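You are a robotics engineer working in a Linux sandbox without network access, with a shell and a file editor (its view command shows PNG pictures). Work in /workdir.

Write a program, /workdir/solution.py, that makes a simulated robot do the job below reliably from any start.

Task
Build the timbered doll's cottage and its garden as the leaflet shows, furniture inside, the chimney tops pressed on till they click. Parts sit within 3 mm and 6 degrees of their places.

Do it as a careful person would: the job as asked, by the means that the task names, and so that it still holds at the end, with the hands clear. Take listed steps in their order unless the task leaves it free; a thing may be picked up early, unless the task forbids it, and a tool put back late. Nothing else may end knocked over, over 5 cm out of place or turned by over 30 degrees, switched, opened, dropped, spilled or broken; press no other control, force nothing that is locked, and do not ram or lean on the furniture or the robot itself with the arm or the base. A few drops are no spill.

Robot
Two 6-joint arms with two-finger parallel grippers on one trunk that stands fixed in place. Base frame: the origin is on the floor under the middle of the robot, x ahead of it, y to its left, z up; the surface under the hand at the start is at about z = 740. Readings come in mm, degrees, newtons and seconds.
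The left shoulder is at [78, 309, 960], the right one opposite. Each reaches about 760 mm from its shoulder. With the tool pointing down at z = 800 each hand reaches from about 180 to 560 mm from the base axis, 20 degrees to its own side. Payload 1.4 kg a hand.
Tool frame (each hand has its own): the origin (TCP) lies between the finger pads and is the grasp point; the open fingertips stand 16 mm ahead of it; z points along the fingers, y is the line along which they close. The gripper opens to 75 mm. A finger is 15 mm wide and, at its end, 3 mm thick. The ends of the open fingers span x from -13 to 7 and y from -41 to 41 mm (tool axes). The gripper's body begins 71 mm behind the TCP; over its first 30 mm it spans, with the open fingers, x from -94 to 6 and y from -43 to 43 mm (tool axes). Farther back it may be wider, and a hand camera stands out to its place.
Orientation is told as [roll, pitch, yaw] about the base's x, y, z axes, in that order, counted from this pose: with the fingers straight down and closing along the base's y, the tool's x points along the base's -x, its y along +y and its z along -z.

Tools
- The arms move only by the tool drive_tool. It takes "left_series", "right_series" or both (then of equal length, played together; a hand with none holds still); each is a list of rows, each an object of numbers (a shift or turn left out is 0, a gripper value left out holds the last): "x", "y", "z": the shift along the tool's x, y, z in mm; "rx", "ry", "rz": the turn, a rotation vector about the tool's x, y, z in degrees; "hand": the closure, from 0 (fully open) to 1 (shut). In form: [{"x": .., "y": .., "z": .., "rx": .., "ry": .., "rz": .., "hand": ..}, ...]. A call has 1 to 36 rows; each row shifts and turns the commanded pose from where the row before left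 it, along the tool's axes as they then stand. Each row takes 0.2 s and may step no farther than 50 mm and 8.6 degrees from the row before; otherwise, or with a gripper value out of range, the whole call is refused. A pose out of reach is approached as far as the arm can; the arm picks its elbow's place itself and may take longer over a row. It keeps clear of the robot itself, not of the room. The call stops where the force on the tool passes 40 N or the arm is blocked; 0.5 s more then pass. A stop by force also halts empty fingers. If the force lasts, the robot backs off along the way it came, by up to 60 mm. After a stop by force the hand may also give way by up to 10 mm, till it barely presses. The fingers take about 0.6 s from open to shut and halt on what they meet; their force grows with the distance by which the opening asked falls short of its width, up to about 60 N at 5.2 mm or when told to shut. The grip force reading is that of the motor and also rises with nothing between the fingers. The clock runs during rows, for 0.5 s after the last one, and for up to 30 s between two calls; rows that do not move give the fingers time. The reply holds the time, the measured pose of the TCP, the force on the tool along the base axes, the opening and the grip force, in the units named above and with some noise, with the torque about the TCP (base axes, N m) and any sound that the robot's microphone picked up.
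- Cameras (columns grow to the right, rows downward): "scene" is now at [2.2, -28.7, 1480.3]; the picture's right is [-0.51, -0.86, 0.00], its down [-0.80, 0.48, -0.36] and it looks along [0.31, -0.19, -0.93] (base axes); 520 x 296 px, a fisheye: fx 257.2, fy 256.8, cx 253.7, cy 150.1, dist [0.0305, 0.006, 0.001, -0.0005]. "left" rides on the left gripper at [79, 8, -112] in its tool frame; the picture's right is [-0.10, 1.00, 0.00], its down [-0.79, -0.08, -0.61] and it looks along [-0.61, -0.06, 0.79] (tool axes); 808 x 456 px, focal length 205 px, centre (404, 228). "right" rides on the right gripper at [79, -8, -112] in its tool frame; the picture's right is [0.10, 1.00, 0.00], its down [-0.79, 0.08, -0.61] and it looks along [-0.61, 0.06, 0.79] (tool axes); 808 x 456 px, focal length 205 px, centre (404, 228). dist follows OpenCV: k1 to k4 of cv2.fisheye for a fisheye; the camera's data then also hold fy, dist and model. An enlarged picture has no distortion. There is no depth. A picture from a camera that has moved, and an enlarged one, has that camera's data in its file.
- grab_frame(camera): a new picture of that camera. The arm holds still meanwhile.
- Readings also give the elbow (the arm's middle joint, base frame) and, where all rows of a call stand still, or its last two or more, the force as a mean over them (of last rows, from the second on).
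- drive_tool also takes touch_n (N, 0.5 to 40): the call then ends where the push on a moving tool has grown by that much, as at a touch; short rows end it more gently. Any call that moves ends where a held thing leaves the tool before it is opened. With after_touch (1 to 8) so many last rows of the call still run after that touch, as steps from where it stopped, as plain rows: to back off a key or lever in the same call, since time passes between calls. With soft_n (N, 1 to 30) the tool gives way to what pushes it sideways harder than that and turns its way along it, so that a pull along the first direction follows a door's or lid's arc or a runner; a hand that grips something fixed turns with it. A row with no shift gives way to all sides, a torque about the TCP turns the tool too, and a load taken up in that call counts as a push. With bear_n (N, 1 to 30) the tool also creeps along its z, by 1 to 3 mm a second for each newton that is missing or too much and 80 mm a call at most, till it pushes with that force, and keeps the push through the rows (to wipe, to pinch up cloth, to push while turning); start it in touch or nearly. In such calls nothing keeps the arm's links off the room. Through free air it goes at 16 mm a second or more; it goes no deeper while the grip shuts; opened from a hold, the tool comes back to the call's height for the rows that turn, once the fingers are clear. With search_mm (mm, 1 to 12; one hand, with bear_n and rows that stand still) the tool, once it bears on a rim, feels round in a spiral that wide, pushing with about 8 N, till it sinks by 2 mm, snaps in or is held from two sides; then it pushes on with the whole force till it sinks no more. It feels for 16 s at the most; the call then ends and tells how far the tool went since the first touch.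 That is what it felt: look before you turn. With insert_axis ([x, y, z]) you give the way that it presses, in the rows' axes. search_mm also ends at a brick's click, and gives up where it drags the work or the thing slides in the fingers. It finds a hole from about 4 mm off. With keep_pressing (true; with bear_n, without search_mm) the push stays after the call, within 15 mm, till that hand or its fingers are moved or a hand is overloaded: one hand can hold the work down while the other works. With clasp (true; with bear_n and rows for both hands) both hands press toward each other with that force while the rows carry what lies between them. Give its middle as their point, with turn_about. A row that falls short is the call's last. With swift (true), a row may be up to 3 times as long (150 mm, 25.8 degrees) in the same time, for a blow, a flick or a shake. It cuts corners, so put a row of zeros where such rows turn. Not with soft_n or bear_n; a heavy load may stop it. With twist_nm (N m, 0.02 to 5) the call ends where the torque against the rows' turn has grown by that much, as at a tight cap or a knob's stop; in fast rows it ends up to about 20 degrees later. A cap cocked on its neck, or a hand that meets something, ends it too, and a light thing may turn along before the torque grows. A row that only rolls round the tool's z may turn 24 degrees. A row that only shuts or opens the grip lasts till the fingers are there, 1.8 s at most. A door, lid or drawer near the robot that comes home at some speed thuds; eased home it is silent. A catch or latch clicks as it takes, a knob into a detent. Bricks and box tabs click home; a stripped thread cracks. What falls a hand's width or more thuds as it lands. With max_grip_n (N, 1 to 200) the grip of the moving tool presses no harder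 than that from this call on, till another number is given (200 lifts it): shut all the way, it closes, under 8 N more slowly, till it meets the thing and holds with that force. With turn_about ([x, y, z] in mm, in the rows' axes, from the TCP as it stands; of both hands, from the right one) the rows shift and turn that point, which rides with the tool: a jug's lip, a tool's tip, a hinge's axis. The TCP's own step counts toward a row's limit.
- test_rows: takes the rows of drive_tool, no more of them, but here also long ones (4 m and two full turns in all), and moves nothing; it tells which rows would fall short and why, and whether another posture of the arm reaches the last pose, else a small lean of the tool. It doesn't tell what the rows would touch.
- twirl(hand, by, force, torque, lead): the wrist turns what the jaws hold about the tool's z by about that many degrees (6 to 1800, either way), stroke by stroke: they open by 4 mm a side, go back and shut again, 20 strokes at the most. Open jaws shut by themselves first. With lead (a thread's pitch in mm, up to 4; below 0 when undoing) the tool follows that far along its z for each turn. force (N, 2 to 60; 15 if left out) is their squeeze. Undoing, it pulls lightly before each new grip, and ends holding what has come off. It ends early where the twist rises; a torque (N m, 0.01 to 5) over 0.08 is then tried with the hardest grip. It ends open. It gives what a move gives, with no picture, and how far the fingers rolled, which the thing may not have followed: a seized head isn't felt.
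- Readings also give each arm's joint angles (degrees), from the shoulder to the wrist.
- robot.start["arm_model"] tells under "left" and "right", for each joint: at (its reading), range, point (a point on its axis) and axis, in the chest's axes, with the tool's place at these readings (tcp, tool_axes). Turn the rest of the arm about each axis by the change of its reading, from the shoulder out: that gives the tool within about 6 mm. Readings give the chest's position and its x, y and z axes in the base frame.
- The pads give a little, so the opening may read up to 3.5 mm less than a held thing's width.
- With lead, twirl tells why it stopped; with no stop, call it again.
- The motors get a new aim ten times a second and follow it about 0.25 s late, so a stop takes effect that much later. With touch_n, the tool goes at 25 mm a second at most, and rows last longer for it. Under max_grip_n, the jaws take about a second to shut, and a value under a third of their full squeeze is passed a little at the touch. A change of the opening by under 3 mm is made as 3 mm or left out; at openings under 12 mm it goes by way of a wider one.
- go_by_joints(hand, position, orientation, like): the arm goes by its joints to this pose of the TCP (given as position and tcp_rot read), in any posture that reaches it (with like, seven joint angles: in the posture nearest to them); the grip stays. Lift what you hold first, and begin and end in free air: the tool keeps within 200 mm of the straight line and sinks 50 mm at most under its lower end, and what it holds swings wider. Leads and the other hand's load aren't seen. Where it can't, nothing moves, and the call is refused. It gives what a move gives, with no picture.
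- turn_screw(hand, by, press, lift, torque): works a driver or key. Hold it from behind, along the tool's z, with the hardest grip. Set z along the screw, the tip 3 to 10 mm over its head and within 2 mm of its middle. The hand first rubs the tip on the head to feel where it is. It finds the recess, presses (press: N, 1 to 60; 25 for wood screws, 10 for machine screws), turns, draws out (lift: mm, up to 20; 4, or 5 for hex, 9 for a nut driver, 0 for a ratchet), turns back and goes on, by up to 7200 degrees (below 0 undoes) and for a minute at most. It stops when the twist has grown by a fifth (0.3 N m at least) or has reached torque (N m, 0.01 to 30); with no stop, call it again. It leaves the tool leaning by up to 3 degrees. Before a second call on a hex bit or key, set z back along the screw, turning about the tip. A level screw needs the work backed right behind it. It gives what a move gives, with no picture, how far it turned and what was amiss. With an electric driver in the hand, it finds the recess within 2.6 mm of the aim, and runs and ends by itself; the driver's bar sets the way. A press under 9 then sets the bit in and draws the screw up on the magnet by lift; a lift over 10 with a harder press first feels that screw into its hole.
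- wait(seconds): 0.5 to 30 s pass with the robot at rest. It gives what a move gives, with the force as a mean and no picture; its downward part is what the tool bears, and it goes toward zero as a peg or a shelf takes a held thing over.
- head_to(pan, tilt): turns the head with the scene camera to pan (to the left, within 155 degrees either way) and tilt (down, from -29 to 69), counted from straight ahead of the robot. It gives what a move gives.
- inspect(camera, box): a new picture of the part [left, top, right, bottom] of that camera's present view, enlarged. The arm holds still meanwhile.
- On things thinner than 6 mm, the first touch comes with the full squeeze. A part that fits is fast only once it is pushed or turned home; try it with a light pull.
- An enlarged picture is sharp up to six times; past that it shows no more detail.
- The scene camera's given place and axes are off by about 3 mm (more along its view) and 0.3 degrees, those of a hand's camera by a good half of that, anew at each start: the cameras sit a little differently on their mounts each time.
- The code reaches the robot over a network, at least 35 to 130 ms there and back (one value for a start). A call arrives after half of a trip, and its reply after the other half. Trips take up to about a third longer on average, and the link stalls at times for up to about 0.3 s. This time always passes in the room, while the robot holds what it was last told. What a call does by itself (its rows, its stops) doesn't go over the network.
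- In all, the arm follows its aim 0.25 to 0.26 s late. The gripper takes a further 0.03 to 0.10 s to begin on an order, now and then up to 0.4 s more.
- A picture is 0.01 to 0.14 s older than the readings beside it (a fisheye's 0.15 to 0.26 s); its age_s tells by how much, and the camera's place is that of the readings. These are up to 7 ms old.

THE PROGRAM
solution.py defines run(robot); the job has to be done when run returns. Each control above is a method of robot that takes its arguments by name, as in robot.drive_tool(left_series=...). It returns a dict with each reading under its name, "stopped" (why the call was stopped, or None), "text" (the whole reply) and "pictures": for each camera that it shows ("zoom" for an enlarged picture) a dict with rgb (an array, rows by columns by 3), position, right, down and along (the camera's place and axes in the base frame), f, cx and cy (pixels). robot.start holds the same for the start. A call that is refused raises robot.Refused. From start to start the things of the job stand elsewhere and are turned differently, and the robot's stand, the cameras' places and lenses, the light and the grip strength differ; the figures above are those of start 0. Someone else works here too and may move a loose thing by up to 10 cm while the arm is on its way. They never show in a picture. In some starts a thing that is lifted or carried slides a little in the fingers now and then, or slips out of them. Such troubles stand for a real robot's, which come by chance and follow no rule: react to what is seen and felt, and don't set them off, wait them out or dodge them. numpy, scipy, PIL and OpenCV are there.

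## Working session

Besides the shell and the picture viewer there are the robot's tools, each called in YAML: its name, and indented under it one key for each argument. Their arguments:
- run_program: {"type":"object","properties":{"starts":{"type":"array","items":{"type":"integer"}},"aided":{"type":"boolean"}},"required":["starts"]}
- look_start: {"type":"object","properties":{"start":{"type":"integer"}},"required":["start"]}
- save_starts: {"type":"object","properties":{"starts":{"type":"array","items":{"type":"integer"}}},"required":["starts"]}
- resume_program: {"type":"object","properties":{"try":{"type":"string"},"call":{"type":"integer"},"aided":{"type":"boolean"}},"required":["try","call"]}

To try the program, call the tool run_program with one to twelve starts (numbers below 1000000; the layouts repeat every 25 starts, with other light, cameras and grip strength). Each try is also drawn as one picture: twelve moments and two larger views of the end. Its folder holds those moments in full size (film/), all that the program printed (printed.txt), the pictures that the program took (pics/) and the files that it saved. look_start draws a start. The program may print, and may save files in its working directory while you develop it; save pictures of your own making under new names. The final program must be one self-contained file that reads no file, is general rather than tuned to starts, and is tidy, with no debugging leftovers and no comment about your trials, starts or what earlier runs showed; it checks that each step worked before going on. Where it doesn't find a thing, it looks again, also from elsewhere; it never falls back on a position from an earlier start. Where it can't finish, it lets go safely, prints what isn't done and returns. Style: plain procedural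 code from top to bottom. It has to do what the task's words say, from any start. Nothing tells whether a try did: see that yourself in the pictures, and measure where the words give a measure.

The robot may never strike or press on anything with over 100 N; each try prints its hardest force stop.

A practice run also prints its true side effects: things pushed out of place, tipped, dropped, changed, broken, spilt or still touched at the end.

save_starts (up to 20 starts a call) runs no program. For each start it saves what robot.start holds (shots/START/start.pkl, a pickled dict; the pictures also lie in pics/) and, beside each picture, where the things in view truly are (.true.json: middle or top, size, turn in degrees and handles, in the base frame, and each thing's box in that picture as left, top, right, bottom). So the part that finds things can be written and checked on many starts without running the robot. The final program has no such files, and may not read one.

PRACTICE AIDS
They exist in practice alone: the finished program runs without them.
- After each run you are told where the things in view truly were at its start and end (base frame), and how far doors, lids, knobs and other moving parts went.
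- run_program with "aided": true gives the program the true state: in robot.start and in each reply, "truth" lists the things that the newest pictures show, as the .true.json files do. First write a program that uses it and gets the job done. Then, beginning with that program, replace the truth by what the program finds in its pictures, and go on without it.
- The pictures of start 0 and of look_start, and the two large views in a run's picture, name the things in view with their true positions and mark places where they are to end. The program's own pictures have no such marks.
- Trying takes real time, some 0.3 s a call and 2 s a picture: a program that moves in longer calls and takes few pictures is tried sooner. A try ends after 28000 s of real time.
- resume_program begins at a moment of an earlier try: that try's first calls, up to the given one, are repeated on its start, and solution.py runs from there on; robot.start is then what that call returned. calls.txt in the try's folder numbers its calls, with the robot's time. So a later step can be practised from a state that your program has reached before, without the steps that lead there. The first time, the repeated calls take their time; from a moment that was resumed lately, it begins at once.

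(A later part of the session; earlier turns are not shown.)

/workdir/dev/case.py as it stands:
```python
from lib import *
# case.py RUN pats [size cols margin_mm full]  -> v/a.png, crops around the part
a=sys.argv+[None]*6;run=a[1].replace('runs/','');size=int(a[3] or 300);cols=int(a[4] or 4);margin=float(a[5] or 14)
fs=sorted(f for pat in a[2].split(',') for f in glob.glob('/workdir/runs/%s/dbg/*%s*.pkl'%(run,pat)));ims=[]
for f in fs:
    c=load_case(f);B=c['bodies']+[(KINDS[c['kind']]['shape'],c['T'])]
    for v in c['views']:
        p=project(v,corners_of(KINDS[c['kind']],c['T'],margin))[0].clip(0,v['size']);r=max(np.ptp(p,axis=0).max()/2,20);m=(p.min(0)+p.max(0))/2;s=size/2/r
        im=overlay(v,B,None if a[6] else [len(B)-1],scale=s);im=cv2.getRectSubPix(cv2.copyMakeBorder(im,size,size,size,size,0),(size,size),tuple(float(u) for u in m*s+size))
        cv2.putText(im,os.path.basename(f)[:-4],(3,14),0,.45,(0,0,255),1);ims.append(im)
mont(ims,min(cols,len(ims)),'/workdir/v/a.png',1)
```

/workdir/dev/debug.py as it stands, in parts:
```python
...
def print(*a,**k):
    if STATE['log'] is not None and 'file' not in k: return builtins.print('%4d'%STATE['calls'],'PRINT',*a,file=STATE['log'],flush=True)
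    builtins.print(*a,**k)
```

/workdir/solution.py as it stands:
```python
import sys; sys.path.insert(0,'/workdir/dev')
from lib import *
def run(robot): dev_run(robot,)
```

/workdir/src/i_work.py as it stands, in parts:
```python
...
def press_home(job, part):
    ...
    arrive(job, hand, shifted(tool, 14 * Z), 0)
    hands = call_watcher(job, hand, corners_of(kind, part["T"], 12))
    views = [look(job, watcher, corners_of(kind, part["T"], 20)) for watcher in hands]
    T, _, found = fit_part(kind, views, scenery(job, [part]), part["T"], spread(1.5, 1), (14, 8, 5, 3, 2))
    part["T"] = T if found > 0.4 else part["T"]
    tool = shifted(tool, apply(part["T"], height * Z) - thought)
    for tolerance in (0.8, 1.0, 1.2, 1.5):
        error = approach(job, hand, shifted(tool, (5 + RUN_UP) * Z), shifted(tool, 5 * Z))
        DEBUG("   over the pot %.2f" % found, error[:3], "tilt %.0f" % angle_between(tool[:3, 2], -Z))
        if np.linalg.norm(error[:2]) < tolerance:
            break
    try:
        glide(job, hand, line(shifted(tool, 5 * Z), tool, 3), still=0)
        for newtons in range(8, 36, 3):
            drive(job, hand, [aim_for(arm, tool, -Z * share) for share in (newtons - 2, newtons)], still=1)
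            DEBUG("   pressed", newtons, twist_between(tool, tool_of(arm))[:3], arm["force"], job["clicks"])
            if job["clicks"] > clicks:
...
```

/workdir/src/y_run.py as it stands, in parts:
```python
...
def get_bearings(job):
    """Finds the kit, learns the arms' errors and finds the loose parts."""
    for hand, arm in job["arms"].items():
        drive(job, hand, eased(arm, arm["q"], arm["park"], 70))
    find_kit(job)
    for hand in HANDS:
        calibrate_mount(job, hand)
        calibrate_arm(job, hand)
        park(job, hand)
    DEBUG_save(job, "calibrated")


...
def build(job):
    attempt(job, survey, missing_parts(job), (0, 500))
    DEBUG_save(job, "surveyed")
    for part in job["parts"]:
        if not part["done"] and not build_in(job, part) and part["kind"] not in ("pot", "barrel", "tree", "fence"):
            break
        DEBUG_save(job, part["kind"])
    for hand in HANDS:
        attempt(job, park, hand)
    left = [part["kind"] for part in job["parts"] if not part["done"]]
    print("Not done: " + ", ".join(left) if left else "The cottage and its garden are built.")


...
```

View /workdir/v/a.png

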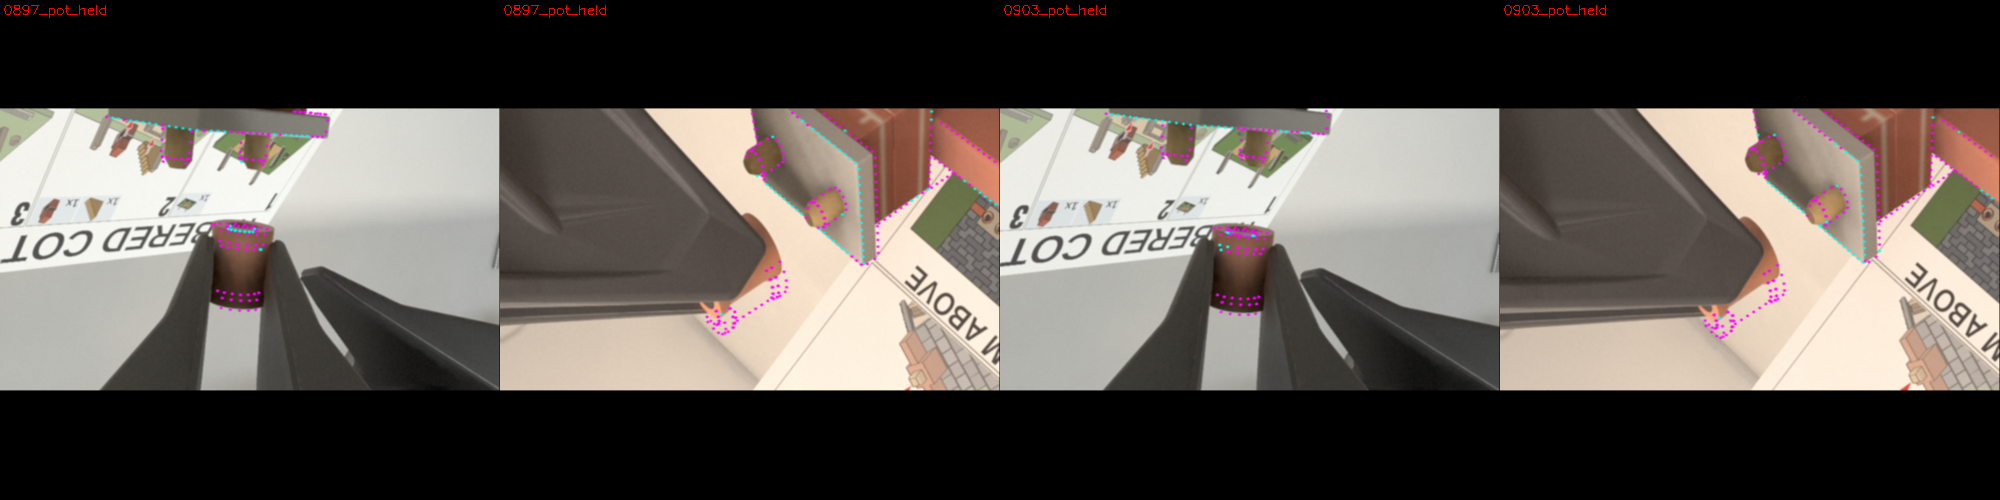

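```bash
cd /workdir; cat > dev/sum.py <<'EOF'
import sys,glob,re
# sum.py RUN [starts]  one line per part: calls, legs, retries, mishaps
for d in sorted(glob.glob('/workdir/runs/%s_start*'%sys.argv[1]),key=lambda d:int(d.split('start')[1])):
    s=d.split('start')[1]
    if sys.argv[2:] and s not in sys.argv[2].split(','): continue
    out=[];last=0;legs='';mis=[];pl='';end=''
    def flush(name,c):
        global last,legs,mis,pl
        odd=legs not in('tG','') or mis or c-last>75
        out.append('%s%s'%(name[:5]+(':%d'%c if odd else ''),('[%s %d%s%s]'%(legs[:14],c-last,pl,' !'+','.join(dict.fromkeys(mis)) if mis else '') if odd else '')))
        last=c;legs='';mis=[];pl=''
    for l in open(d+'/log.txt'):
        m=re.match(r'\s*(\d+) (.*)',l)
        if not m: continue
        c,t=int(m[1]),m[2]
        if t.startswith('SAVED') and not t.startswith('SAVED held'):
            nm=t.split(' clock')[0][6:];end=' clock'+t.split(' clock')[1]
            if nm in('calibrated','surveyed'): out.append('%s:%d'%(nm[:4],c));last=c
            else: flush(nm,c)
        elif re.match(r'[a-z ]+ (take|goal|table|hand) ',t) and not t.startswith(('PRINT','MISHAP')): legs+={'take':'t','goal':'G','table':'T','hand':'H'}[re.match(r'[a-z ]+? (take|goal|table|hand) ',t)[1]]
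        elif 'NO LEG' in t: legs+='N'
        elif t.startswith(('MISHAP','PRINT')): mis.append(re.sub(r'^(MISHAP|PRINT) \S+ (the )?','',t)[:34])
        elif t.strip().startswith('placed'): pl=' p'+t.split()[3]
        elif t.strip().startswith('over the pot'): legs+='P'
    if legs or mis: flush('END',c)
    print('S'+s,' '.join(out),end)
EOF
python3 dev/sum.py 038; awk '/SAVED fireplace/{f=1} f' runs/038_start0/log.txt | cut -c1-170 | head -40
```

```text
S0 cali:45 surv:92 stair:169[tTtG 77 p0.89] firep:241[tTtGH 72 p0.31] END:700[tttttt 459]  clock 445 real 342 cpu 77
S1 cali:45 surv:118 stair:430[tGHGHGHTHTHTtG 312 p0.80] firep:480[tGH 50 p0.46] long  side  side  door windo windo loft cot:840[tTtGH 77 p1.13] gable gable roof:976[tGH 67 p0.79] chimn:1010[tGH 34 p0.56] pot:1263[tttTHtGHHHPtGH 253 p2.83] pot:1403[tGHGHGHGHGHGHG 140] barre:1436[tGH 33 p0.80] tree:1481[tttttHHHHHHHHH 45] fence:1507[tttttttttttttt 26] fence  clock 3812 real 3836 cpu 1616
S5 cali:46 surv:76 stair:132[tGHH 56 p0.54] firep long  side  side  door windo windo END:414[tttttttttttttt 8]  clock 734 real 588 cpu 110
S8 cali:46 surv:96 stair:142[tGH 46 p0.90] firep:188[tGH 46 p0.27] long  side  side  door windo windo loft cot:513[ttTtGH 54 p1.21] gable gable roof chimn:675[tGH 44 p0.66] pot:916[tTHtTHHHHHHHHH 241] pot:1193[tTHHHHHHHHHHHH 277] barre tree:1310[tttttGH 81 p0.60] fence fence  clock 2715 real 2004 cpu 363
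S12 cali:46 surv:146  clock 266 real 238 cpu 75
S14 cali:46 surv:113 stair:247[tGGGHGHHGHTttt 134 p0.48] firep long  side :369[tGHG 42 p0.23] side :415[tGH 46 p0.73] door windo windo loft:611[tGH 61 p0.55] cot:665[ttG 54 p0.72] gable gable roof:795[ttG 46 p1.15] chimn pot:1048[tTHttGHGHGHGHG 211] pot:1843[tGHHHPtttG 795 p1.06] barre:2077[ttttttTHHHHHHH 234] tree:2191[ttttttGH 114 p0.32] fence fence:2288[tGH 37 p0.37]  clock 4074 real 3047 cpu 843
 241 SAVED fireplace clock 445 real 342 cpu 77
 241 long wall take left w4.0 tilt 62 lean 21 total 32.7 at [ 34. 232.   0.] then goal tilt 64 lean 27 cost 17.7 sunk 8
 246    last look 0.95 [0.09 0.25 0.22] [ 0.11 -0.04 -0.05]
 248    close_on [-0.33 -2.26 -0.82] [ 0.65  0.18 -0.04]
 249    close_on [ 0.68 -0.94  2.79] [ 0.51 -0.12 -0.21]
 250    close_on [-0.55 -0.88 -3.59] [ 0.27 -0.17  0.05]
 251    close_on [ 1.61 -0.8   1.41] [-0.01 -0.35  0.07]
 252    grip 4.9 4.0 10.1
 253    REPLY left stopped in row 7 (left hand): the held thing left the tool; the commanded pose is now the measured one ['stopped in row 7 (left hand): the held thing l
 253    MISHAP advance the left arm was stopped: stopped in row 7 (left hand): the held thing left the tool; the commanded pose is now the measured one
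 257 long wall take left w4.0 tilt 53 lean 21 total 32.7 at [ 34. 232.   0.] then goal tilt 55 lean 27 cost 17.1 sunk 8
 262    last look 0.56 [ 0.22 -0.7   0.23] [ 0.05  0.05 -0.05]
 264    close_on [ 3.1  -1.37  3.73] [ 0.77 -0.69 -0.11]
 265    close_on [ 1.06 -0.97  2.44] [ 0.24 -0.34 -0.2 ]
 266    close_on [-0.97  0.04  0.39] [ 0.02  0.3  -0.02]
 267    grip 0.0 4.0 30.5
 269 long wall take left w4.0 tilt 62 lean 21 total 33.0 at [ 34. 231.   0.] then goal tilt 64 lean 27 cost 17.8 sunk 8
 274    last look 0.33 [-0.61  1.82 -0.06] [ 0.19 -0.   -0.38]
 276    close_on [ 2.98 -0.07  4.79] [-0.   -0.65  0.06]
 277    close_on [ 0.26 -1.16  2.59] [-0.26 -0.25 -0.24]
 278    close_on [-0.01 -1.17 -0.42] [-0.37  0.04  0.13]
 279    grip 7.6 4.0 8.9
 280    REPLY left stopped in row 7 (left hand): the held thing left the tool; the commanded pose is now the measured one ['stopped in row 7 (left hand): the held thing l
 280    MISHAP advance the left arm was stopped: stopped in row 7 (left hand): the held thing left the tool; the commanded pose is now the measured one
 283 long wall take left w4.0 tilt 53 lean 21 total 33.3 at [ 34. 232.   0.] then goal tilt 55 lean 27 cost 17.2 sunk 8
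 288    last look 0.59 [ 0.28 -0.4   0.33] [ 0.07 -0.08 -0.  ]
 290    close_on [ 0.68  0.54 -1.55] [ 0.57  0.09 -0.07]
 291    close_on [ 0.6  -0.04  0.37] [ 0.39  0.13 -0.27]
 292    grip 0.0 4.0 11.8
 294 long wall take left w4.0 tilt 53 lean 21 total 34.3 at [ 34. 232.   0.] then goal tilt 55 lean 27 cost 17.1 sunk 8
 298    last look 0.97 [ 0.7   0.34 -0.03] [ 0.06 -2.72  0.28]
 300    close_on [ 1.99 -1.11  1.17] [ 0.72 -0.39 -0.3 ]
 301    close_on [-0.83 -0.38 -2.02] [ 0.23  0.32 -0.01]
 302    close_on [-0.44 -0.34 -1.  ] [ 0.29  0.13 -0.1 ]
 303    grip 0.0 4.0 34.6
 305 long wall take left w4.0 tilt 62 lean 18 total 31.0 at [ 35. 232.   0.] then goal tilt 64 lean 27 cost 17.6 sunk 8
 310    last look 0.38 [-0.47 -0.23 -0.02] [-0.01 -0.16 -0.18]
 312    close_on [-1.07 -2.15 -3.04] [0.56 0.34 0.06]
 313    close_on [-0.03  0.24  0.35] [ 0.42 -0.07 -0.04]
 314    grip 5.1 4.0 57.1
```

```bash
cd /workdir; sed -i "s/elif re.match(r'\[a-z \]+ (take/elif re.match(r'[a-z][a-z ]+ (take/" dev/sum.py; python3 dev/sum.py 038; grep -E "^(25[1-4]|279|280|31[3-6]) " runs/038_start0/moves.txt | cut -c1-230; grep -B8 -A3 tightened runs/03[4-8]*/log.txt | grep -E "take|grip|tight" | cut -c1-150 | head -30; cat dev/x2.py | head -30; cat dev/go.sh
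```

```text
S0 cali:45 surv:92 stair:169[tTtG 77 p0.89] firep:241[tTtG 72 p0.31] END:700[tttttt 459]  clock 445 real 342 cpu 77
S1 cali:45 surv:118 stair:430[tGGGTTTtGGHTTt 312 p0.80] firep long  side  side  door windo windo loft cot:840[tTtG 77 p1.13] gable gable roof chimn pot:1263[tttTtGPtGGGGGG 253 p2.83] pot:1403[tGGGGGGGGGGGGG 140] barre tree:1481[tttttHHHHHHHHH 45] fence:1507[tttttttttttttt 26] fence  clock 3812 real 3836 cpu 1616
S5 cali:46 surv:76 stair firep long  side  side  door windo windo END:414[tttttttttttttt 8]  clock 734 real 588 cpu 110
S8 cali:46 surv:96 stair firep long  side  side  door windo windo loft cot:513[ttTtG 54 p1.21] gable gable roof chimn pot:916[tTtTHHHHHHHHHH 241] pot:1193[tTHHHHHHHHHHHH 277] barre tree:1310[tttttG 81 p0.60] fence fence  clock 2715 real 2004 cpu 363
S12 cali:46 surv:146  clock 266 real 238 cpu 75
S14 cali:46 surv:113 stair:247[tGGGGGTtttG 134 p0.48] firep long  side :369[tGG 42 p0.23] side  door windo windo loft cot:665[ttG 54 p0.72] gable gable roof:795[ttG 46 p1.15] chimn pot:1048[tTttGGGGGGGGGG 211] pot:1843[tGPtttG 795 p1.06] barre:2077[ttttttTHHHTHTH 234] tree:2191[ttttttG 114 p0.32] fence fence  clock 4074 real 3047 cpu 843
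251 463.2 left 7 [ 29.47 276.73  60.51] q [ -2.63  68.31  50.1   47.09  27.18 -95.3 ] dq [ 0.32 -0.18  0.45 -0.98  0.72  0.82] lag [ 0.78 -1.57 -1.56] F [-0.3  0.5  1. ] w 23.0
252 465.7 left 1 [ 27.42 276.03  61.59] q [ -2.59  68.22  49.87  47.87  27.01 -94.4 ] dq [ 0.28 -0.09  0.68 -1.76  0.89 -0.08] lag [ 2.87 -0.79 -2.98] F [-4.5 -0.3  1.2] w 4.9
253 468.4 left 7 [ 35.84 276.19 117.17] q [ -2.19  62.42  48.65  50.44  28.8  -93.5 ] dq [-0.12 -0.95 -0.36  0.59 -1.05 -0.32] lag [ 0.58 -0.97 12.56] F [-0.2  1.4  0.3] w 0.0
254 474.2 right 26 [-394.2  -354.57  226.19] q [-38.17  -8.38 113.02  75.    91.02  -8.52] dq [-0.42 -1.29  0.41  1.25 -1.01 -0.07] lag [-4.89  5.85  3.08] F [ 1.8 -0.1  1.5] w 28.1
279 520.5 left 1 [ 30.12 277.53  54.37] q [ -2.74  70.46  47.    49.32  27.28 -95.29] dq [ 0.38  0.41  0.2  -0.82  0.33 -0.68] lag [ 0.56 -3.02 -4.8 ] F [-0.7  1.2  2.3] w 7.6
280 522.4 left 7 [ 36.56 277.75 100.9 ] q [ -2.5   66.    45.3   52.61  28.   -95.3 ] dq [ 0.1  -1.7  -0.07  0.51 -0.46  0.12] lag [ 1.03 -1.89 17.02] F [-0.3 -0.4 -1.6] w 0.0
313 578.6 left 7 [ 30.42 287.15  54.71] q [ -3.79  69.76  48.91  48.03  26.51 -96.69] dq [0.37 0.89 0.05 0.09 0.65 0.32] lag [ -3.62  -2.55 -10.2 ] F [1.9 2.  0.5] w 23.0
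314 580.4 left 1 [ 26.37 286.98  52.06] q [ -3.82  70.15  48.49  49.27  26.33 -95.61] dq [ 0.41  0.49  0.47 -1.15  0.83 -0.76] lag [ 0.34 -2.33 -7.79] F [2.9 1.2 2.6] w 5.1
315 582.8 left 7 [ 30.66 286.37  99.5 ] q [ -3.42  64.86  47.7   52.67  27.82 -95.3 ] dq [-0.05 -0.67 -0.35  0.1  -0.98  0.12] lag [ 1.71 -1.34 10.1 ] F [ 1.5  0.1 -1.4] w 0.0
316 586.8 left 16 [-116.58  191.89  155.78] q [ 34.53  40.99  70.7   67.71 105.2  -95.12] dq [ 0.31 -0.88  0.5   0.32  0.71  0.1 ] lag [-2.24  0.84  5.38] F [ 3.6 -2.6  0.2] w 0.0
runs/034_start0/log.txt- 226 long wall take left w4.0 tilt 25 lean -15 total 39.7 at [ 34. 232.   0.] then hand 
runs/034_start0/log.txt- 238    grip 6.9 4.0 4.9
runs/034_start0/log.txt: 240    tightened 3.2 60.8
runs/034_start10/log.txt- 780 roof take right w8.0 tilt 30 lean 6 total 7.2 at [   7. -250.   -0.] then goal tilt 30 lean 0 cost 1.8 sunk 6
runs/034_start10/log.txt- 791    grip 8.0 8.0 32.2
runs/034_start10/log.txt: 793    tightened 7.4 29.6
from lib import *
def row(a,b):
    tw=twist_between(a,b);return dict(zip(("x","y","z","rx","ry","rz"),np.r_[tw[:3]@a[:3,:3],np.degrees(tw[3:]@a[:3,:3])].tolist()))
def probe(job):
    robot=job['robot'];hand='left';arm=job['arms'][hand];out=[]
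    travel(job,hand,solve_joints(arm,pose((330,100,900),DOWN))[0],20)
    DEBUG(gap(arm['aim'],chain(arm,arm['q'])[0]))
    def limit(R,z,y=0):
        lo,hi=120,300;why=''
        for _ in range(7):
            x=(lo+hi)/2;T=pose(np.array([x,y,z])-16*R[:,2],R)
            r=robot.test_rows(**{hand+'_series':[row(arm['aim'],pose((300,y,z+40),R)),row(pose((300,y,z+40),R),T)]})['text']
            if 'short' in r: lo=x;why=r
            else: hi=x
        out.append((R,z,y,hi,why,arm['width']))
        return '%.0f%s'%(hi,'' if 'body' in why else '*')
    for w in (20,75):
        set_opening(job,hand,w)
        for yaw,t in ((0,0),(0,8),(0,15),(0,22),(-90,0),(-90,15),(-45,15),(45,15),(90,15),(-170,0)):
            DEBUG('w',w,'yaw',yaw,'t',t,[limit(turn(Y,t)@turn(Z,yaw)@DOWN,z) for z in ((748,770,800,830,860,885) if w==20 else (748,830))])
    pickle.dump(out,open('probe.pkl','wb'))
    DEBUG({k:v for k,v in robot.start.items() if k not in('pictures','arm_model','text')}.keys(),robot.start['arm_model'].keys(),robot.start['arm_model']['left'].keys())
#!/bin/bash
# go.sh "python kwargs for dev_run"
cat > /workdir/solution.py <<X
import sys; sys.path.insert(0,'/workdir/dev')
from lib import *
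def run(robot): dev_run(robot,$1)
X
```

```bash
cd /workdir; awk '$1>=226' runs/034_start0/log.txt | grep -v SAVED | cut -c1-150 | head -42; echo; awk '$1>=118 && $1<300' runs/038_start1/log.txt | grep -v "SAVED\|hover\|close_on"| cut -c1-150 | head -50
```

```text
 226 long wall take left w4.0 tilt 25 lean -15 total 39.7 at [ 34. 232.   0.] then hand 
 232    last look 0.83 [-0.12 -0.1   0.46] [-0.02  0.13  0.01]
 234    close_on [ 0.89 -4.58  1.27] [ 0.13 -0.35 -0.57]
 235    close_on [-1.99 -3.14  0.33] [-0.01  0.14 -0.61]
 236    close_on [-1.49 -1.68 -2.84] [-0.05  0.56 -0.26]
 237    close_on [ 0.56 -0.61  3.56] [-0.19 -0.62  0.02]
 238    grip 6.9 4.0 4.9
 240    tightened 3.2 60.8
 240 long wall hand  
 250    searched in hand 0.46 -> 0.28 (np.float64(32.76678160287567), np.float64(34.786994879666985))
 250    held 0.46 ['0.00', '0.83'] [ 0.76 -0.1   0.74] [ 0.12  0.54 -0.5 ] sd [0.33 1.26 0.93]
 252    close_on [0.27 1.01 1.59] [ 0.29 -0.11 -0.16]
 253    close_on [-0.14  0.56  0.69] [ 0.06  0.13 -0.05]
 254    grip 2.8 4.0 59.9
 258 long wall hand  
 267    searched in hand 0.17 -> 0.49 (np.float64(9.13025572102867), np.float64(3.0729146086732624))
 267    held 0.49 ['0.00', '0.00'] [ 3.    5.73 -7.24] [-1.87 -0.81 -1.65] sd [0.45 1.72 0.58]
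 267 long wall hand  
 278    searched in hand 0.42 -> 0.19 (np.float64(21.610687660127518), np.float64(15.393927792643735))
 278    held 0.42 ['0.00', '0.00'] [ 0.66 -0.71  0.43] [ 0.21  0.06 -0.36] sd [0.31 1.68 0.14]
 280    close_on [3.26 0.62 2.82] [-0.14 -0.04  0.27]
 281    close_on [ 1.39 -0.02  2.57] [-0.14 -0.27  0.2 ]
 282    close_on [ 0.54 -0.07  1.21] [-0.13 -0.08 -0.19]
 283    grip 2.6 4.0 60.2
 287 long wall goal  tilt 80 lean 18 cost 11.9 sunk 8
 297    searched in hand 0.42 -> 0.20 (np.float64(54.69575052150999), np.float64(90.16481520602402))
 297    held 0.42 ['0.71', '0.73'] [ 1.49 -0.05 -5.35] [-0.47  0.61 -0.53] sd [0.2 0.2 0.2]
 298    hover 3.05 0.67
 299    hover 2.15 3.62
 300    hover 0.81 0.83
 301    hover 1.08 0.04
 302    hover 1.31 0.47
 303    hover 0.83 1.26
 307    searched in hand 0.42 -> 0.32 (np.float64(21.796169843862764), np.float64(0.2368076815791513))
 307    held 0.42 ['0.74', '0.70'] [ 0.35 -0.01  0.41] [-0.02 -0.22  0.  ] sd [0.19 0.2  0.19]
 307    aligned 1.02 1.65
 308    hover 1.04 1.15
 309    hover 1.46 0.79
 310    hover 2.25 1.32
 311    hover 0.70 0.47
 315    searched in hand 0.41 -> 0.12 (np.float64(7.693653839037426), np.float64(10.295224432308107))
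 315    held 0.41 ['0.72', '0.69'] [ 0.15 -0.24  0.13] [-0.11 -0.12 -0.04] sd [0.2  0.2  0.19]

 118        cot 1345 1272 q 1.77 shown 0.94 found 0.77 [-252.35 -370.79    0.  ] [-0.  0.  1.]
 118        cot 1345 354 q 0.45 shown 0.95 found 0.33 [-252.28 -365.96    0.01] [0. 0. 1.]
 118    found cot [-252.35 -370.79    0.  ] [-0.  0.  1.] 179
 118 stair take left w18.0 tilt 20 lean 0 total 1.2 at [-120.  365.   -0.] then goal tilt 20 lean 0 cost 0.4 sunk 4
 123    last look 0.57 [0.3  0.82 0.04] [0.59 0.92 0.12]
 128    grip 17.6 18 53.1
 129 stair goal  tilt 20 lean 0 cost 0.4 sunk 4
 139    searched in hand 0.20 -> 0.17 (np.float64(27.5358085052673), np.float64(77.0212995683106))
 139    held 0.20 ['0.81', '0.79'] [-1.08  1.12 -2.07] [-0.69 -0.39  0.22] sd [0.54 0.34 0.38]
 139    MISHAP advance the stair cannot be made out in the hand
 139 stair goal  tilt 20 lean 0 cost 1.7 sunk 4
 147    searched in hand 0.19 -> 0.13 (np.float64(17.726664008430447), np.float64(9.791954105729802))
 147    held 0.19 ['0.82', '0.80'] [ 0.52 -0.35 -0.42] [ 0.39 -0.02  0.95] sd [0.52 0.34 0.32]
 147    MISHAP advance the stair cannot be made out in the hand
 147 stair goal  tilt 20 lean 0 cost 2.9 sunk 4
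 156    searched in hand 0.22 -> 0.32 (np.float64(47.13109923357897), np.float64(24.72347903724065))
 156    held 0.32 ['0.81', '0.77'] [ -1.04 -46.14  11.41] [-24.5   -0.08  -0.32] sd [1.25 0.37 0.29]
 156 stair table  tilt 5 lean 0 cost 0.0 sunk None
 162    searched in hand 0.05 -> 0.28 (np.float64(32.9989559328133), np.float64(53.93381437779875))
 162    held 0.28 ['0.76'] [  0.48   2.73 -32.08] [-39.96 -36.75   0.38] sd [0.74 0.91 1.5 ]
 162 stair table  tilt 31 lean 0 cost 0.4 sunk None
 167    searched in hand 0.16 -> 0.00 (np.float64(11.8081101233459), np.float64(72.62184083159622))
 167    held 0.16 ['0.88'] [-0.89  0.45  0.48] [-0.41 -0.71  0.13] sd [1.08 0.75 0.38]
 167    MISHAP advance the stair cannot be made out in the hand
 167 stair table  tilt 31 lean 0 cost 0.4 sunk None
 171    held 0.48 ['0.69'] [-0.17  0.64 -0.13] [-0.29 -0.35  0.43] sd [0.85 0.89 0.32]
 177 stair take right w18.0 tilt 30 lean 0 total 4.5 at [-190. -121.   21.] then goal tilt 60 lean 0 cost 1.6 sunk 4
 183    last look 0.47 [-2.3   1.17 -0.01] [-0.07  0.3  -0.54]
 187    grip 17.2 18 53.0
 188 stair goal  tilt 60 lean 0 cost 1.6 sunk 4
 198    searched in hand 0.23 -> 0.18 (np.float64(27.662052014592618), np.float64(102.26811205354842))
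 198    held 0.23 ['0.62', '0.80'] [-0.7  -1.33  0.75] [ 0.11 -0.21  1.14] sd [0.37 0.27 0.19]
 198    MISHAP advance the stair cannot be made out in the hand
 198 stair goal  tilt 60 lean 0 cost 2.9 sunk 4
 206    searched in hand 0.35 -> 0.56 (np.float64(32.58338462579766), np.float64(102.03921811050003))
 206    held 0.56 ['0.67', '0.80'] [-0.24 30.15 14.13] [102.13  -0.02  -1.  ] sd [0.17 0.3  0.26]
 206 stair hand  
 218    searched in hand 0.22 -> 0.45 (np.float64(10.829589181536845), np.float64(28.07803272426685))
 218    held 0.45 ['0.97', '0.99'] [ 2.61 -8.46  5.79] [23.28 13.48 12.11] sd [0.29 0.33 0.49]
 218 stair table  tilt 13 lean 0 cost 0.1 sunk None
 224    searched in hand 0.11 -> 0.19 (np.float64(27.467825961852615), np.float64(37.64887494972427))
 224    held 0.19 ['0.60'] [  0.54  -3.98 -26.56] [-37.9   -3.47   0.19] sd [0.6  0.36 0.59]
 224    MISHAP advance the stair cannot be made out in the hand
 224 stair table  tilt 13 lean 0 cost 0.1 sunk None
 228    held 0.52 ['0.67'] [-0.87  0.49  0.72] [-0.62  0.81 -0.15] sd [0.28 0.26 0.74]
 234 stair take left w18.0 tilt 30 lean 0 total 1.9 at [-194.  -96.   -0.] then goal tilt 30 lean 0 cost 0.3 sunk 4
 240    last look 0.51 [-0.59  0.91  0.06] [-0.06  0.07  0.69]
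 245    grip 17.0 18 53.3
 246 stair goal  tilt 30 lean 0 cost 0.4 sunk 4
 255    searched in hand 0.40 -> 0.16 (np.float64(24.654160850596973), np.float64(21.02725429692165))
```

```bash
cd /workdir; python3 dev/case.py 038_start1 0123,0139,0147,0198,0206 380 5 10
```

```text
(no output)
```

View /workdir/v/a.png

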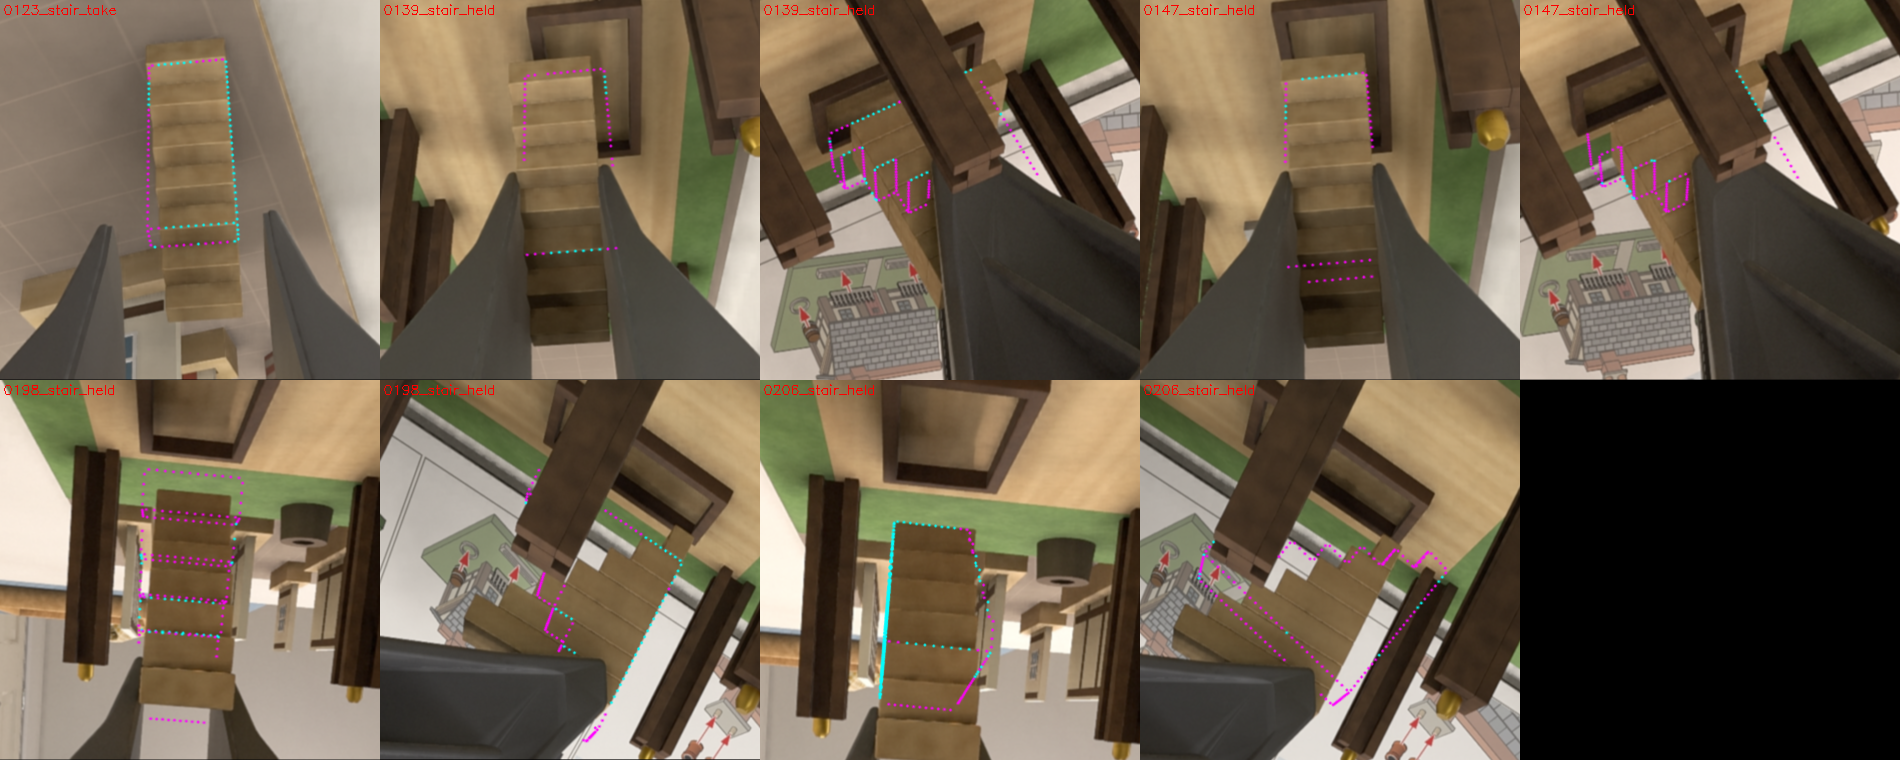

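```bash
cd /workdir; cat src/h_find.py; grep -n "stair" runs/038_start1/log.txt | head -8 | cut -c1-170
```

```text
# ---------------------------------------------------------------------------
# Finding parts: trying many poses against what the known things leave unexplained
# ---------------------------------------------------------------------------

ASPECTS = unit(np.c_[np.cos(2.39996 * np.arange(200)), np.sin(2.39996 * np.arange(200)),
                     np.tan(np.arcsin(np.linspace(-0.995, 0.995, 200)))])
TABLE_TOP = shape([block(TABLE_FRONT + 3, 500, -600, 600, -30, TABLE_Z, TABLE)], 999)
BACKDROP = shape([block(-3000, 3000, -3000, 3000, -60, -40, MASK), EASEL], 999)


def tone(colours):
    """Brightness and two measures of hue."""
    colours = np.maximum(colours, 0)
    light = colours.mean(-1)
    red, green, blue = np.moveaxis(colours, -1, 0) / (light + 12)
    return np.stack([np.log(light + 12), red - blue, 2 * green - red - blue], -1).astype(np.float32)


def mismatch(seen, expected):
    """How badly tones agree; shade is forgiven more than hue."""
    d = seen - expected
    return np.log1p((d[..., 0] / np.where(d[..., 0] < 0, 0.5, 0.25)) ** 2 + (d[..., 1] / 0.11) ** 2 + (d[..., 2] / 0.11) ** 2)


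def weigh(view, bodies, scale):
    """Adds to a view its tones, how badly bodies explain them, and the depth of those, at scale pixels a cell."""
    pixels = np.mgrid[:view["size"][1]:scale, :view["size"][0]:scale][::-1].transpose(1, 2, 0).astype(float)
    bodies = bodies + [(TABLE_TOP, np.eye(4)), (BACKDROP, np.eye(4))]
    depth, colour, normal = cast(bodies, view["T"][:3, 3], rays(view, pixels.reshape(-1, 2)))
    depth = np.where((colour[:, 0] > 0) & np.isfinite(depth), depth, 0).reshape(pixels.shape[:2]).astype(np.float32)
    seen, expected = tone(sample(view, pixels) / view["gain"]), tone(lit(colour, normal[:, 2:])).reshape(pixels.shape[:2] + (3,))
    miss = np.min([mismatch(seen, np.roll(expected, (a, b), (0, 1))) for a in (-1, 0, 1) for b in (-1, 0, 1)], 0)
    depth[cv2.erode(depth, np.ones((5, 5))) == 0] = 0
    depth[[0, -1]] = depth[:, [0, -1]] = 0
    return dict(view, scale=scale, evidence=np.dstack([seen, np.minimum(miss, 2.5), depth]),
                level=(normal[:, 2].reshape(depth.shape) > 0.5) & (depth > 0))


def aspects_of(kind):
    """For each of the directions: points of a kind that show from there, their colours and normals, and its area."""
    if "aspects" not in kind:
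        found, dice = [], np.random.default_rng(0)
        for direction in ASPECTS:
            across = unit(np.cross(direction, (0.01, 0.02, 1)))
            frame = np.array([across, np.cross(direction, across), direction])
            corners = kind["shape"]["points"] @ frame.T
            low, span = corners.min(0), np.ptp(corners, axis=0)
            spots = (low + span * np.c_[(np.mgrid[:20, :20].reshape(2, -1).T + dice.random((400, 2))) / 20, np.full(400, 0.5)]) @ frame
            origin = kind["middle"] + 3000 * direction
            depth, colour, normal = cast([(kind["shape"], np.eye(4))], origin, spots - origin)
            hits = np.flatnonzero(np.isfinite(depth))
            k = hits[np.linspace(0, len(hits) - 1, 110).astype(int)]
            found.append((origin + (spots - origin)[k] * depth[k, None], colour[k], normal[k],
                          span[0] * span[1] * len(hits) / 400))
        kind["aspects"] = [np.array(column, np.float32) for column in zip(*found)]
    return kind["aspects"]


def rests_of(kind, firmness=0.1):
    """The ways in which a kind of part lies on a flat top without tipping, as poses with its middle over the origin."""
    planes, rests, marks = ConvexHull(kind["shape"]["points"]).equations, [], []
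    heights = -(planes[:, :3] @ kind["middle"] + planes[:, 3])
    for normal, height in sorted(zip(planes[:, :3], heights), key=lambda face: face[1]):
        slant = planes[:, :3] @ normal
        margin = ((heights - height * slant) / np.sqrt(1.00001 - slant ** 2))[slant < 0.9999].min()
        rolls = not kind["turns"] and abs(normal[2]) < 0.5
        if margin > (0.1 if rolls else firmness) * height and all(mark @ normal < 0.98 for mark in marks):
            marks += [turn(Z, angle) @ normal for angle in kind["turns"] or range(0, 360, 10)]
            R = turn(np.cross(normal, -Z) + 1e-6 * X, angle_between(normal, -Z))
            rests.append(pose(height * Z - R @ kind["middle"], R))
    return np.array(rests)


def dropped(kind, poses, ground):
    """The poses moved up or down till they touch the ground."""
    points = spread_out(poses, kind["skin"][::1 + len(kind["skin"]) // 250])
    poses[:, 2, 3] += (ground.ravel()[cells_of(points)] - points[..., 2]).max(1)
    return poses


def support_for(kind, poses, views):
    """For each pose, how much better the views are explained with the part there, and over what area it shows."""
    points, colours, normals, areas = aspects_of(kind)
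    R, middles = poses[:, :3, :3].astype(np.float32), poses[:, :3, :3] @ kind["middle"] + poses[:, :3, 3]
    total, shown = np.zeros(len(poses)), np.zeros(len(poses))
    for view in views:
        aspect = (np.einsum("ijk,ij->ik", R, view["T"][:3, 3] - middles) @ ASPECTS.T).argmax(1)
        M = (inverse(view["T"]) @ poses).astype(np.float32)
        local = points[aspect] @ M[:, :3, :3].transpose(0, 2, 1) + M[:, None, :3, 3]
        rows, columns = view["evidence"].shape[:2]
        u, v = (np.clip((view["centre"][k] + view["f"] * local[..., k] / np.maximum(local[..., 2], 1)) / view["scale"] + 0.5,
                        0, last).astype(int) for k, last in enumerate((columns - 1, rows - 1)))
        seen = view["evidence"].reshape(-1, 5)[v * columns + u]
        expected = tone(lit(colours[aspect], normals[aspect] @ R[:, 2, :, None]))
        visible = (local[..., 2] < seen[..., 4] + 4) & (local[..., 2] > 20)
        total += ((seen[..., 3] - np.minimum(mismatch(seen[..., :3], expected), 2.5)) * visible).mean(1) * areas[aspect]
        shown += visible.mean(1) * areas[aspect]
    return total, shown


def exact_support(kind, T, view):
    """Like support_for, for one pose in one view and from all of its cells."""
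    corners = project(view, apply(T, kind["shape"]["points"]))[0] / view["scale"]
    (u0, v0), (u1, v1) = np.clip([corners.min(0), corners.max(0) + 1], 0, view["evidence"].shape[1::-1]).astype(int)
    pixels = np.mgrid[v0:v1, u0:u1][::-1].reshape(2, -1).T * float(view["scale"])
    depth, colour, normal = cast([(kind["shape"], T)], view["T"][:3, 3], rays(view, pixels))
    seen = view["evidence"][v0:v1, u0:u1].reshape(-1, 5)
    slant = np.linalg.norm(rays(view, pixels), axis=1)
    area = np.where(depth < seen[:, 4] + 4, depth * view["scale"] / view["f"], 0) ** 2 / slant
    return (seen[:, 3] - np.minimum(mismatch(seen[:, :3], tone(lit(colour, normal[:, 2:]))), 2.5)) @ area, area.sum()


def jostled(kind, poses, twists):
    """Poses shifted, and turned about the part's middle."""
    middles = poses[:, :3, :3] @ kind["middle"] + poses[:, :3, 3]
    moved = poses.copy()
    moved[:, :3, :3] = Rotation.from_rotvec(twists[:, 3:]).as_matrix() @ poses[:, :3, :3]
    moved[:, :3, 3] = middles + twists[:, :3] - moved[:, :3, :3] @ kind["middle"]
    return moved


def climb(poses, rate, vary):
    """Improves poses by trial, giving up the worse ones as it goes. Returns the best few and their rating."""
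    ratings = rate(poses)
    for count, step in ((150, 1), (100, 1), (70, 0.8), (50, 0.6), (36, 0.5), (26, 0.4), (20, 0.3), (16, 0.2), (12, 0.15), (12, 0.1)):
        best = np.argsort(-ratings)[:count]
        poses, ratings, tries = poses[best], ratings[best], 600 // count
        varied = vary(np.repeat(poses, tries, 0), step)
        rated = rate(varied).reshape(-1, tries)
        better = np.flatnonzero(rated.max(1) > ratings)
        poses[better], ratings[better] = varied[better * tries + rated.argmax(1)[better]], rated.max(1)[better]
    best = np.argsort(-ratings)
    return poses[best], ratings[best]


def search_table(kind, view, cells, ground, dice):
    """Likely poses of a lying or standing part in some cells of a weighed view, and how much each explains."""
    points, colours, _, _ = aspects_of(kind)
    rests, count = np.r_[rests_of(kind), np.eye(4)[None]], 8000
    evidence = view["evidence"].reshape(-1, 5)
    cell = dice.choice(np.flatnonzero(cells), count)
    rest, spot = dice.integers(len(rests), size=count), dice.integers(points.shape[1], size=count)
    aspect = (rests[:, 2, :3] @ ASPECTS.T).argmax(1)[rest]
    best = np.argsort(mismatch(evidence[cell, :3], tone(lit(colours[aspect, spot], 1))) - evidence[cell, 3] + dice.random(count))[:2000]
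    poses = jostled(kind, rests[rest[best]], np.outer(dice.uniform(0, 2 * np.pi, len(best)), np.eye(6)[5]))
    anchors = np.einsum("ijk,ik->ij", poses[:, :3, :3], points[aspect, spot][best]) + poses[:, :3, 3]
    sight = rays(view, np.c_[np.divmod(cell[best], view["evidence"].shape[1])][:, ::-1] * view["scale"])
    origin = view["T"][:3, 3]
    poses[:, :3, 3] += origin + sight * (anchors[:, 2:] - origin[2]) / np.minimum(sight[:, 2:], -0.01) - anchors

    def rate(trials):
        total, _ = support_for(kind, trials, [view])
        tilt = 1 - (trials[:, 2, :3] @ level.T).max(1)
        return total - np.abs(total) * np.minimum(0.5 * tilt, 0.2)

    def vary(trials, step):
        twists = dice.normal(0, step, (len(trials), 6)) * np.r_[[1.5 + kind["size"] / 12] * 3, 0.15, 0.15, 0.3]
        twists[:, 3:5] *= dice.random((len(trials), 1)) < 0.35
        return dropped(kind, jostled(kind, trials, twists), ground)

    level = np.concatenate([variants(kind, rest)[:, 2, :3] for rest in rests])
    return climb(dropped(kind, poses, ground), rate, vary)


def oddities(view):
    """The unexplained patches of a weighed view, largest first: their areas, cells and points in space."""
    depth = view["evidence"][..., 4]
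    odd = np.uint8((view["evidence"][..., 3] > 1.1) & view["level"])
    count, labels = cv2.connectedComponents(cv2.morphologyEx(odd, cv2.MORPH_OPEN, np.ones((3, 3))))
    patches = []
    for label in range(1, count):
        cells = labels == label
        area = ((depth[cells] * view["scale"] / view["f"]) ** 2).sum()
        if area > 70:
            points = view["T"][:3, 3] + rays(view, np.argwhere(cells)[:, ::-1] * view["scale"]) * depth[cells][:, None]
            patches.append({"area": area, "cells": cells, "points": points})
    return sorted(patches, key=lambda patch: -patch["area"])


def fit_part(kind, views, bodies, T, cov, reaches=(8, 5, 3, 2), search=0):
    return fit(views, bodies + [(kind["shape"], T)], [len(bodies)], T, cov, reaches=reaches, search=search)


def fit_lying(kind, views, bodies, T, ground):
    """Fits a part that rests on the ground; if it is nearly flat, it is taken to be flat."""
    T, _, found = fit_part(kind, views, bodies, T, spread((3, 3, 1.5), (4, 4, 6)), (14, 8, 5, 3))
    ups = np.concatenate([variants(kind, rest)[:, 2, :3] for rest in [*rests_of(kind), np.eye(4)]])
    up = ups[(ups @ T[2, :3]).argmax()]
    if not kind["turns"]:
        up = np.r_[unit(T[2, :2]) * np.hypot(*up[:2]), up[2]]
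    slant = angle_between(T[:3, :3] @ up, Z)
    flat = dropped(kind, turned(T, turn(np.cross(T[:3, :3] @ up, Z), slant), apply(T, kind["middle"]))[None], ground)[0]
    if slant < 6 and gap(flat, T)[0] < 5:
        flat, _, flat_found = fit_part(kind, views, bodies, flat, spread((3, 3, 0.15), (0.3, 0.3, 4)))
        if flat_found > found - 0.05:
            return flat, flat_found
    return T, found


def look_alikes(kind, T):
    """T, and T turned end for end where that changes a kind but little."""
    if len(kind["turns"]) == 2:
        return [T]
    return [T, turned(T, turn(T[:3, 2] if kind["turns"] else T[:3, 0], 180), apply(T, kind["centre"]))]


def identify(job, view, patch, names, bodies, ground):
    """Which of the kinds named explains a patch of a weighed view best, and how it lies; None if none does well."""
    view = dict(view, evidence=view["evidence"].copy())
    elsewhere = cv2.dilate(np.uint8(patch["cells"]), np.ones((15, 15))) == 0
    view["evidence"][elsewhere & view["level"], 3] *= 0.4
    trials = []
    for name in names:
        kind, areas = KINDS[name], aspects_of(KINDS[name])[3]
        if np.median(areas) / 6 < patch["area"] < areas.max() * 4:
            poses, ratings = search_table(kind, view, patch["cells"], ground, job["dice"])
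            trials += [(ratings[k], name, T) for k, T in enumerate(poses)
                       if all(gap(T, same)[1] > 15 for better in poses[:k] for alike in look_alikes(kind, better)
                              for same in variants(kind, alike))]
    trials.sort(key=lambda trial: -trial[0])
    results = []
    for rating, name, guess in trials[:3]:
        kind = KINDS[name]
        for T in look_alikes(kind, guess) if rating > 0.8 * trials[0][0] else ():
            T, found = fit_lying(kind, [view], bodies, T, ground)
            total, shown = exact_support(kind, T, view)
            whole = area_from(kind, T, view)
            DEBUG("      ", name, "%.0f %.0f q %.2f shown %.2f found %.2f" % (rating, total, total / (shown + 1), shown / whole, found), T[:3, 3], T[2, :3])
            if found > 0.4 and total > 0.5 * shown and shown > 0.5 * whole:
                results.append((total * (0.5 + found) * (1 + 0.15 * (T[2, 2] > 0.85)), name, T))
    return max(results, key=lambda result: result[0])[1:] if results else None


def missing_parts(job):
    return [part for part in job["parts"] if part["T"] is None and not part["hand"]]


def take_stock(job, hand, region):
    """Brings what is known of the loose parts in a region up to date, from where a hand's camera stands."""
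    overview, passed = look(job, hand, region), []
    if overview["found"] < 0.45:
        return
    scale = int(np.clip(overview["f"] / np.linalg.norm(overview["T"][:3, 3] - region.mean(0)) * 1.6, 2, 4))
    lying = [part for part in job["parts"] if part["T"] is not None and not part["hand"] and not part["done"]]
    view = weigh(overview, scenery(job, lying), scale)
    for part in lying:
        if within(region, part["T"][:3, 3]) and is_gone(job, part, view):
            DEBUG("   gone", part["kind"], part["T"][:3, 3])
            DEBUG_view(overview, scenery(job, [part]), part, "gone")
            part["T"] = None
    for name, x, y, _, _ in HOLDERS:
        part, T = next((part for part in missing_parts(job) if part["kind"] == name), None), flat_pose(x, y)
        if part and within(region, T[:3, 3]) and all(gap(T, there)[0] > 10 for _, there in part_bodies(job)):
            part["T"] = T if edges_found(KINDS[name], overview, scenery(job), T) > 0.55 else None
    view = None
    while missing_parts(job):
        view = view or weigh(overview, scenery(job), scale)
        patches = [patch for patch in oddities(view) if within(region, patch["points"].mean(0))
                   and all(np.linalg.norm(patch["points"].mean(0) - spot) > 8 for spot in passed)]
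        if not patches:
            return
        points = patches[0]["points"]
        passed.append(points.mean(0))
        DEBUG("   patch %.0f" % patches[0]["area"], passed[-1])
        margin = 10 + 0.25 * np.ptp(points, axis=0).max()
        bodies = scenery(job)
        close = hand_picture(job, hand, box_corners(points.min(0) - [margin, margin, 0], points.max(0) + [margin, margin, 0]))
        close["T"] = overview["T"]
        exposure = np.median(sample(close, project(close, points)[0]) / (sample(overview, project(overview, points)[0]) + 1e-3))
        close = weigh(dict(close, gain=overview["gain"] * exposure), bodies, 4)
        patch = min(oddities(close), key=lambda patch: np.linalg.norm(patch["points"] - passed[-1], axis=1).min(), default=None)
        found = patch and identify(job, close, patch, {part["kind"] for part in missing_parts(job)}, bodies, ground_of(job))
        if found:
            part = min((part for part in missing_parts(job) if part["kind"] == found[0]),
                       key=lambda part: np.linalg.norm(part["seen at"] - found[1][:3, 3]))
            part.update({"T": found[1], "seen at": found[1][:3, 3],
                         "end seen": abs(unit(close["T"][:3, 3] - found[1][:3, 3]) @ found[1][:3, 2]) > 0.35})
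            DEBUG("   found", part["kind"], part["T"][:3, 3], part["T"][2, :3], "%.0f" % yaw_of(part["T"]))
            DEBUG_view(close, bodies, part, "found")
            view = None


def within(corners, point):
    return (point[:2] > corners.min(0)[:2]).all() and (point[:2] < corners.max(0)[:2]).all()


def area_from(kind, T, view):
    return aspects_of(kind)[3][(ASPECTS @ apply(inverse(T), view["T"][:3, 3])).argmax()]


def edges_found(kind, view, bodies, T):
    return fit_part(kind, [view], bodies, T, spread(1, 1), (3, 2))[2]


def is_there(kind, T, views, bodies, found):
    """Whether a fit is to be believed: most of its edges were found, or a fair share of them and its colours."""
    return found > 0.6 or found > 0.3 and sum(exact_support(kind, T, weigh(view, bodies, 6))[0] for view in views) > 0


def is_gone(job, part, view):
    """Whether a view that was weighed without a part is better explained so, and lacks the part's edges."""
    kind, T = KINDS[part["kind"]], part["T"]
    total, shown = exact_support(kind, T, view)
    pixels = shown * (view["f"] / project(view, T[:3, 3])[1]) ** 2
    return (shown > 0.6 * area_from(kind, T, view) and pixels > 200 and total < -0.3 * shown
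            and edges_found(kind, view, scenery(job, [part]), T) < 0.3)


def look_at_end(job, part):
    """Finds a lying pot anew from where one of its ends shows, as only its top is black."""
    kind, T = KINDS[part["kind"]], part["T"]
    hand = nearer_hand(job, T[1, 3])
    park(job, other_hand(hand))
    part["end seen"] = True
    if go_to_view(job, hand, corners_of(kind, T, 0), lambda sides: 12 * (np.abs(sides @ T[:3, 2]) - 0.75) ** 2):
        part["T"] = None
        take_stock(job, hand, corners_of(kind, T, 60))


def nearer_hand(job, y):
    return "left" if y + job["kit"][1, 3] > -20 else "right"


def survey(job, wanted, near):
    """Looks over the table, beginning near a place, till the wanted parts are found; tells whether they were."""
    for direction in ((0, 0, 1), (-0.5, 0.5, 1), (-0.5, -0.5, 1), (0.3, 0, 1)):
        for y in sorted((390, 200, 0, -200, -390), key=lambda y: abs(y - near[1])):
            if all(part["T"] is not None for part in wanted):
                return True
            hand = nearer_hand(job, y)
            park(job, other_hand(hand))
            if go_to_view(job, hand, box_corners((-200, y - 80, 0), (-20, y + 80, 1)), from_direction(direction), UNSEEN):
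                take_stock(job, hand, box_corners((-300, y - 130, 0), (80, y + 130, 1)))
    return all(part["T"] is not None for part in wanted)
6:  50        stair 1058 853 q 1.04 shown 0.87 found 0.73 [-142.78  372.44   28.66] [ 0.07 -0.98 -0.17]
7:  50        stair 1058 425 q 0.45 shown 0.84 found 0.65 [-142.25  372.31   28.81] [-0.06  0.99 -0.15]
8:  50        stair 999 898 q 1.28 shown 0.80 found 0.88 [-120.01  364.78   -0.  ] [-0. -0.  1.]
9:  50        stair 999 703 q 0.86 shown 0.82 found 0.65 [-119.11  364.53    0.01] [ 0. -0.  1.]
10:  50        stair 979 1017 q 1.24 shown 0.88 found 0.87 [-101.72  360.     29.23] [-0.   -0.98 -0.18]
11:  50        stair 979 464 q 0.47 shown 0.85 found 0.42 [-101.97  362.57   29.19] [-0.11  0.98 -0.13]
12:  50    found stair [-120.01  364.78   -0.  ] [-0. -0.  1.] 75
71: 118 stair take left w18.0 tilt 20 lean 0 total 1.2 at [-120.  365.   -0.] then goal tilt 20 lean 0 cost 0.4 sunk 4
```

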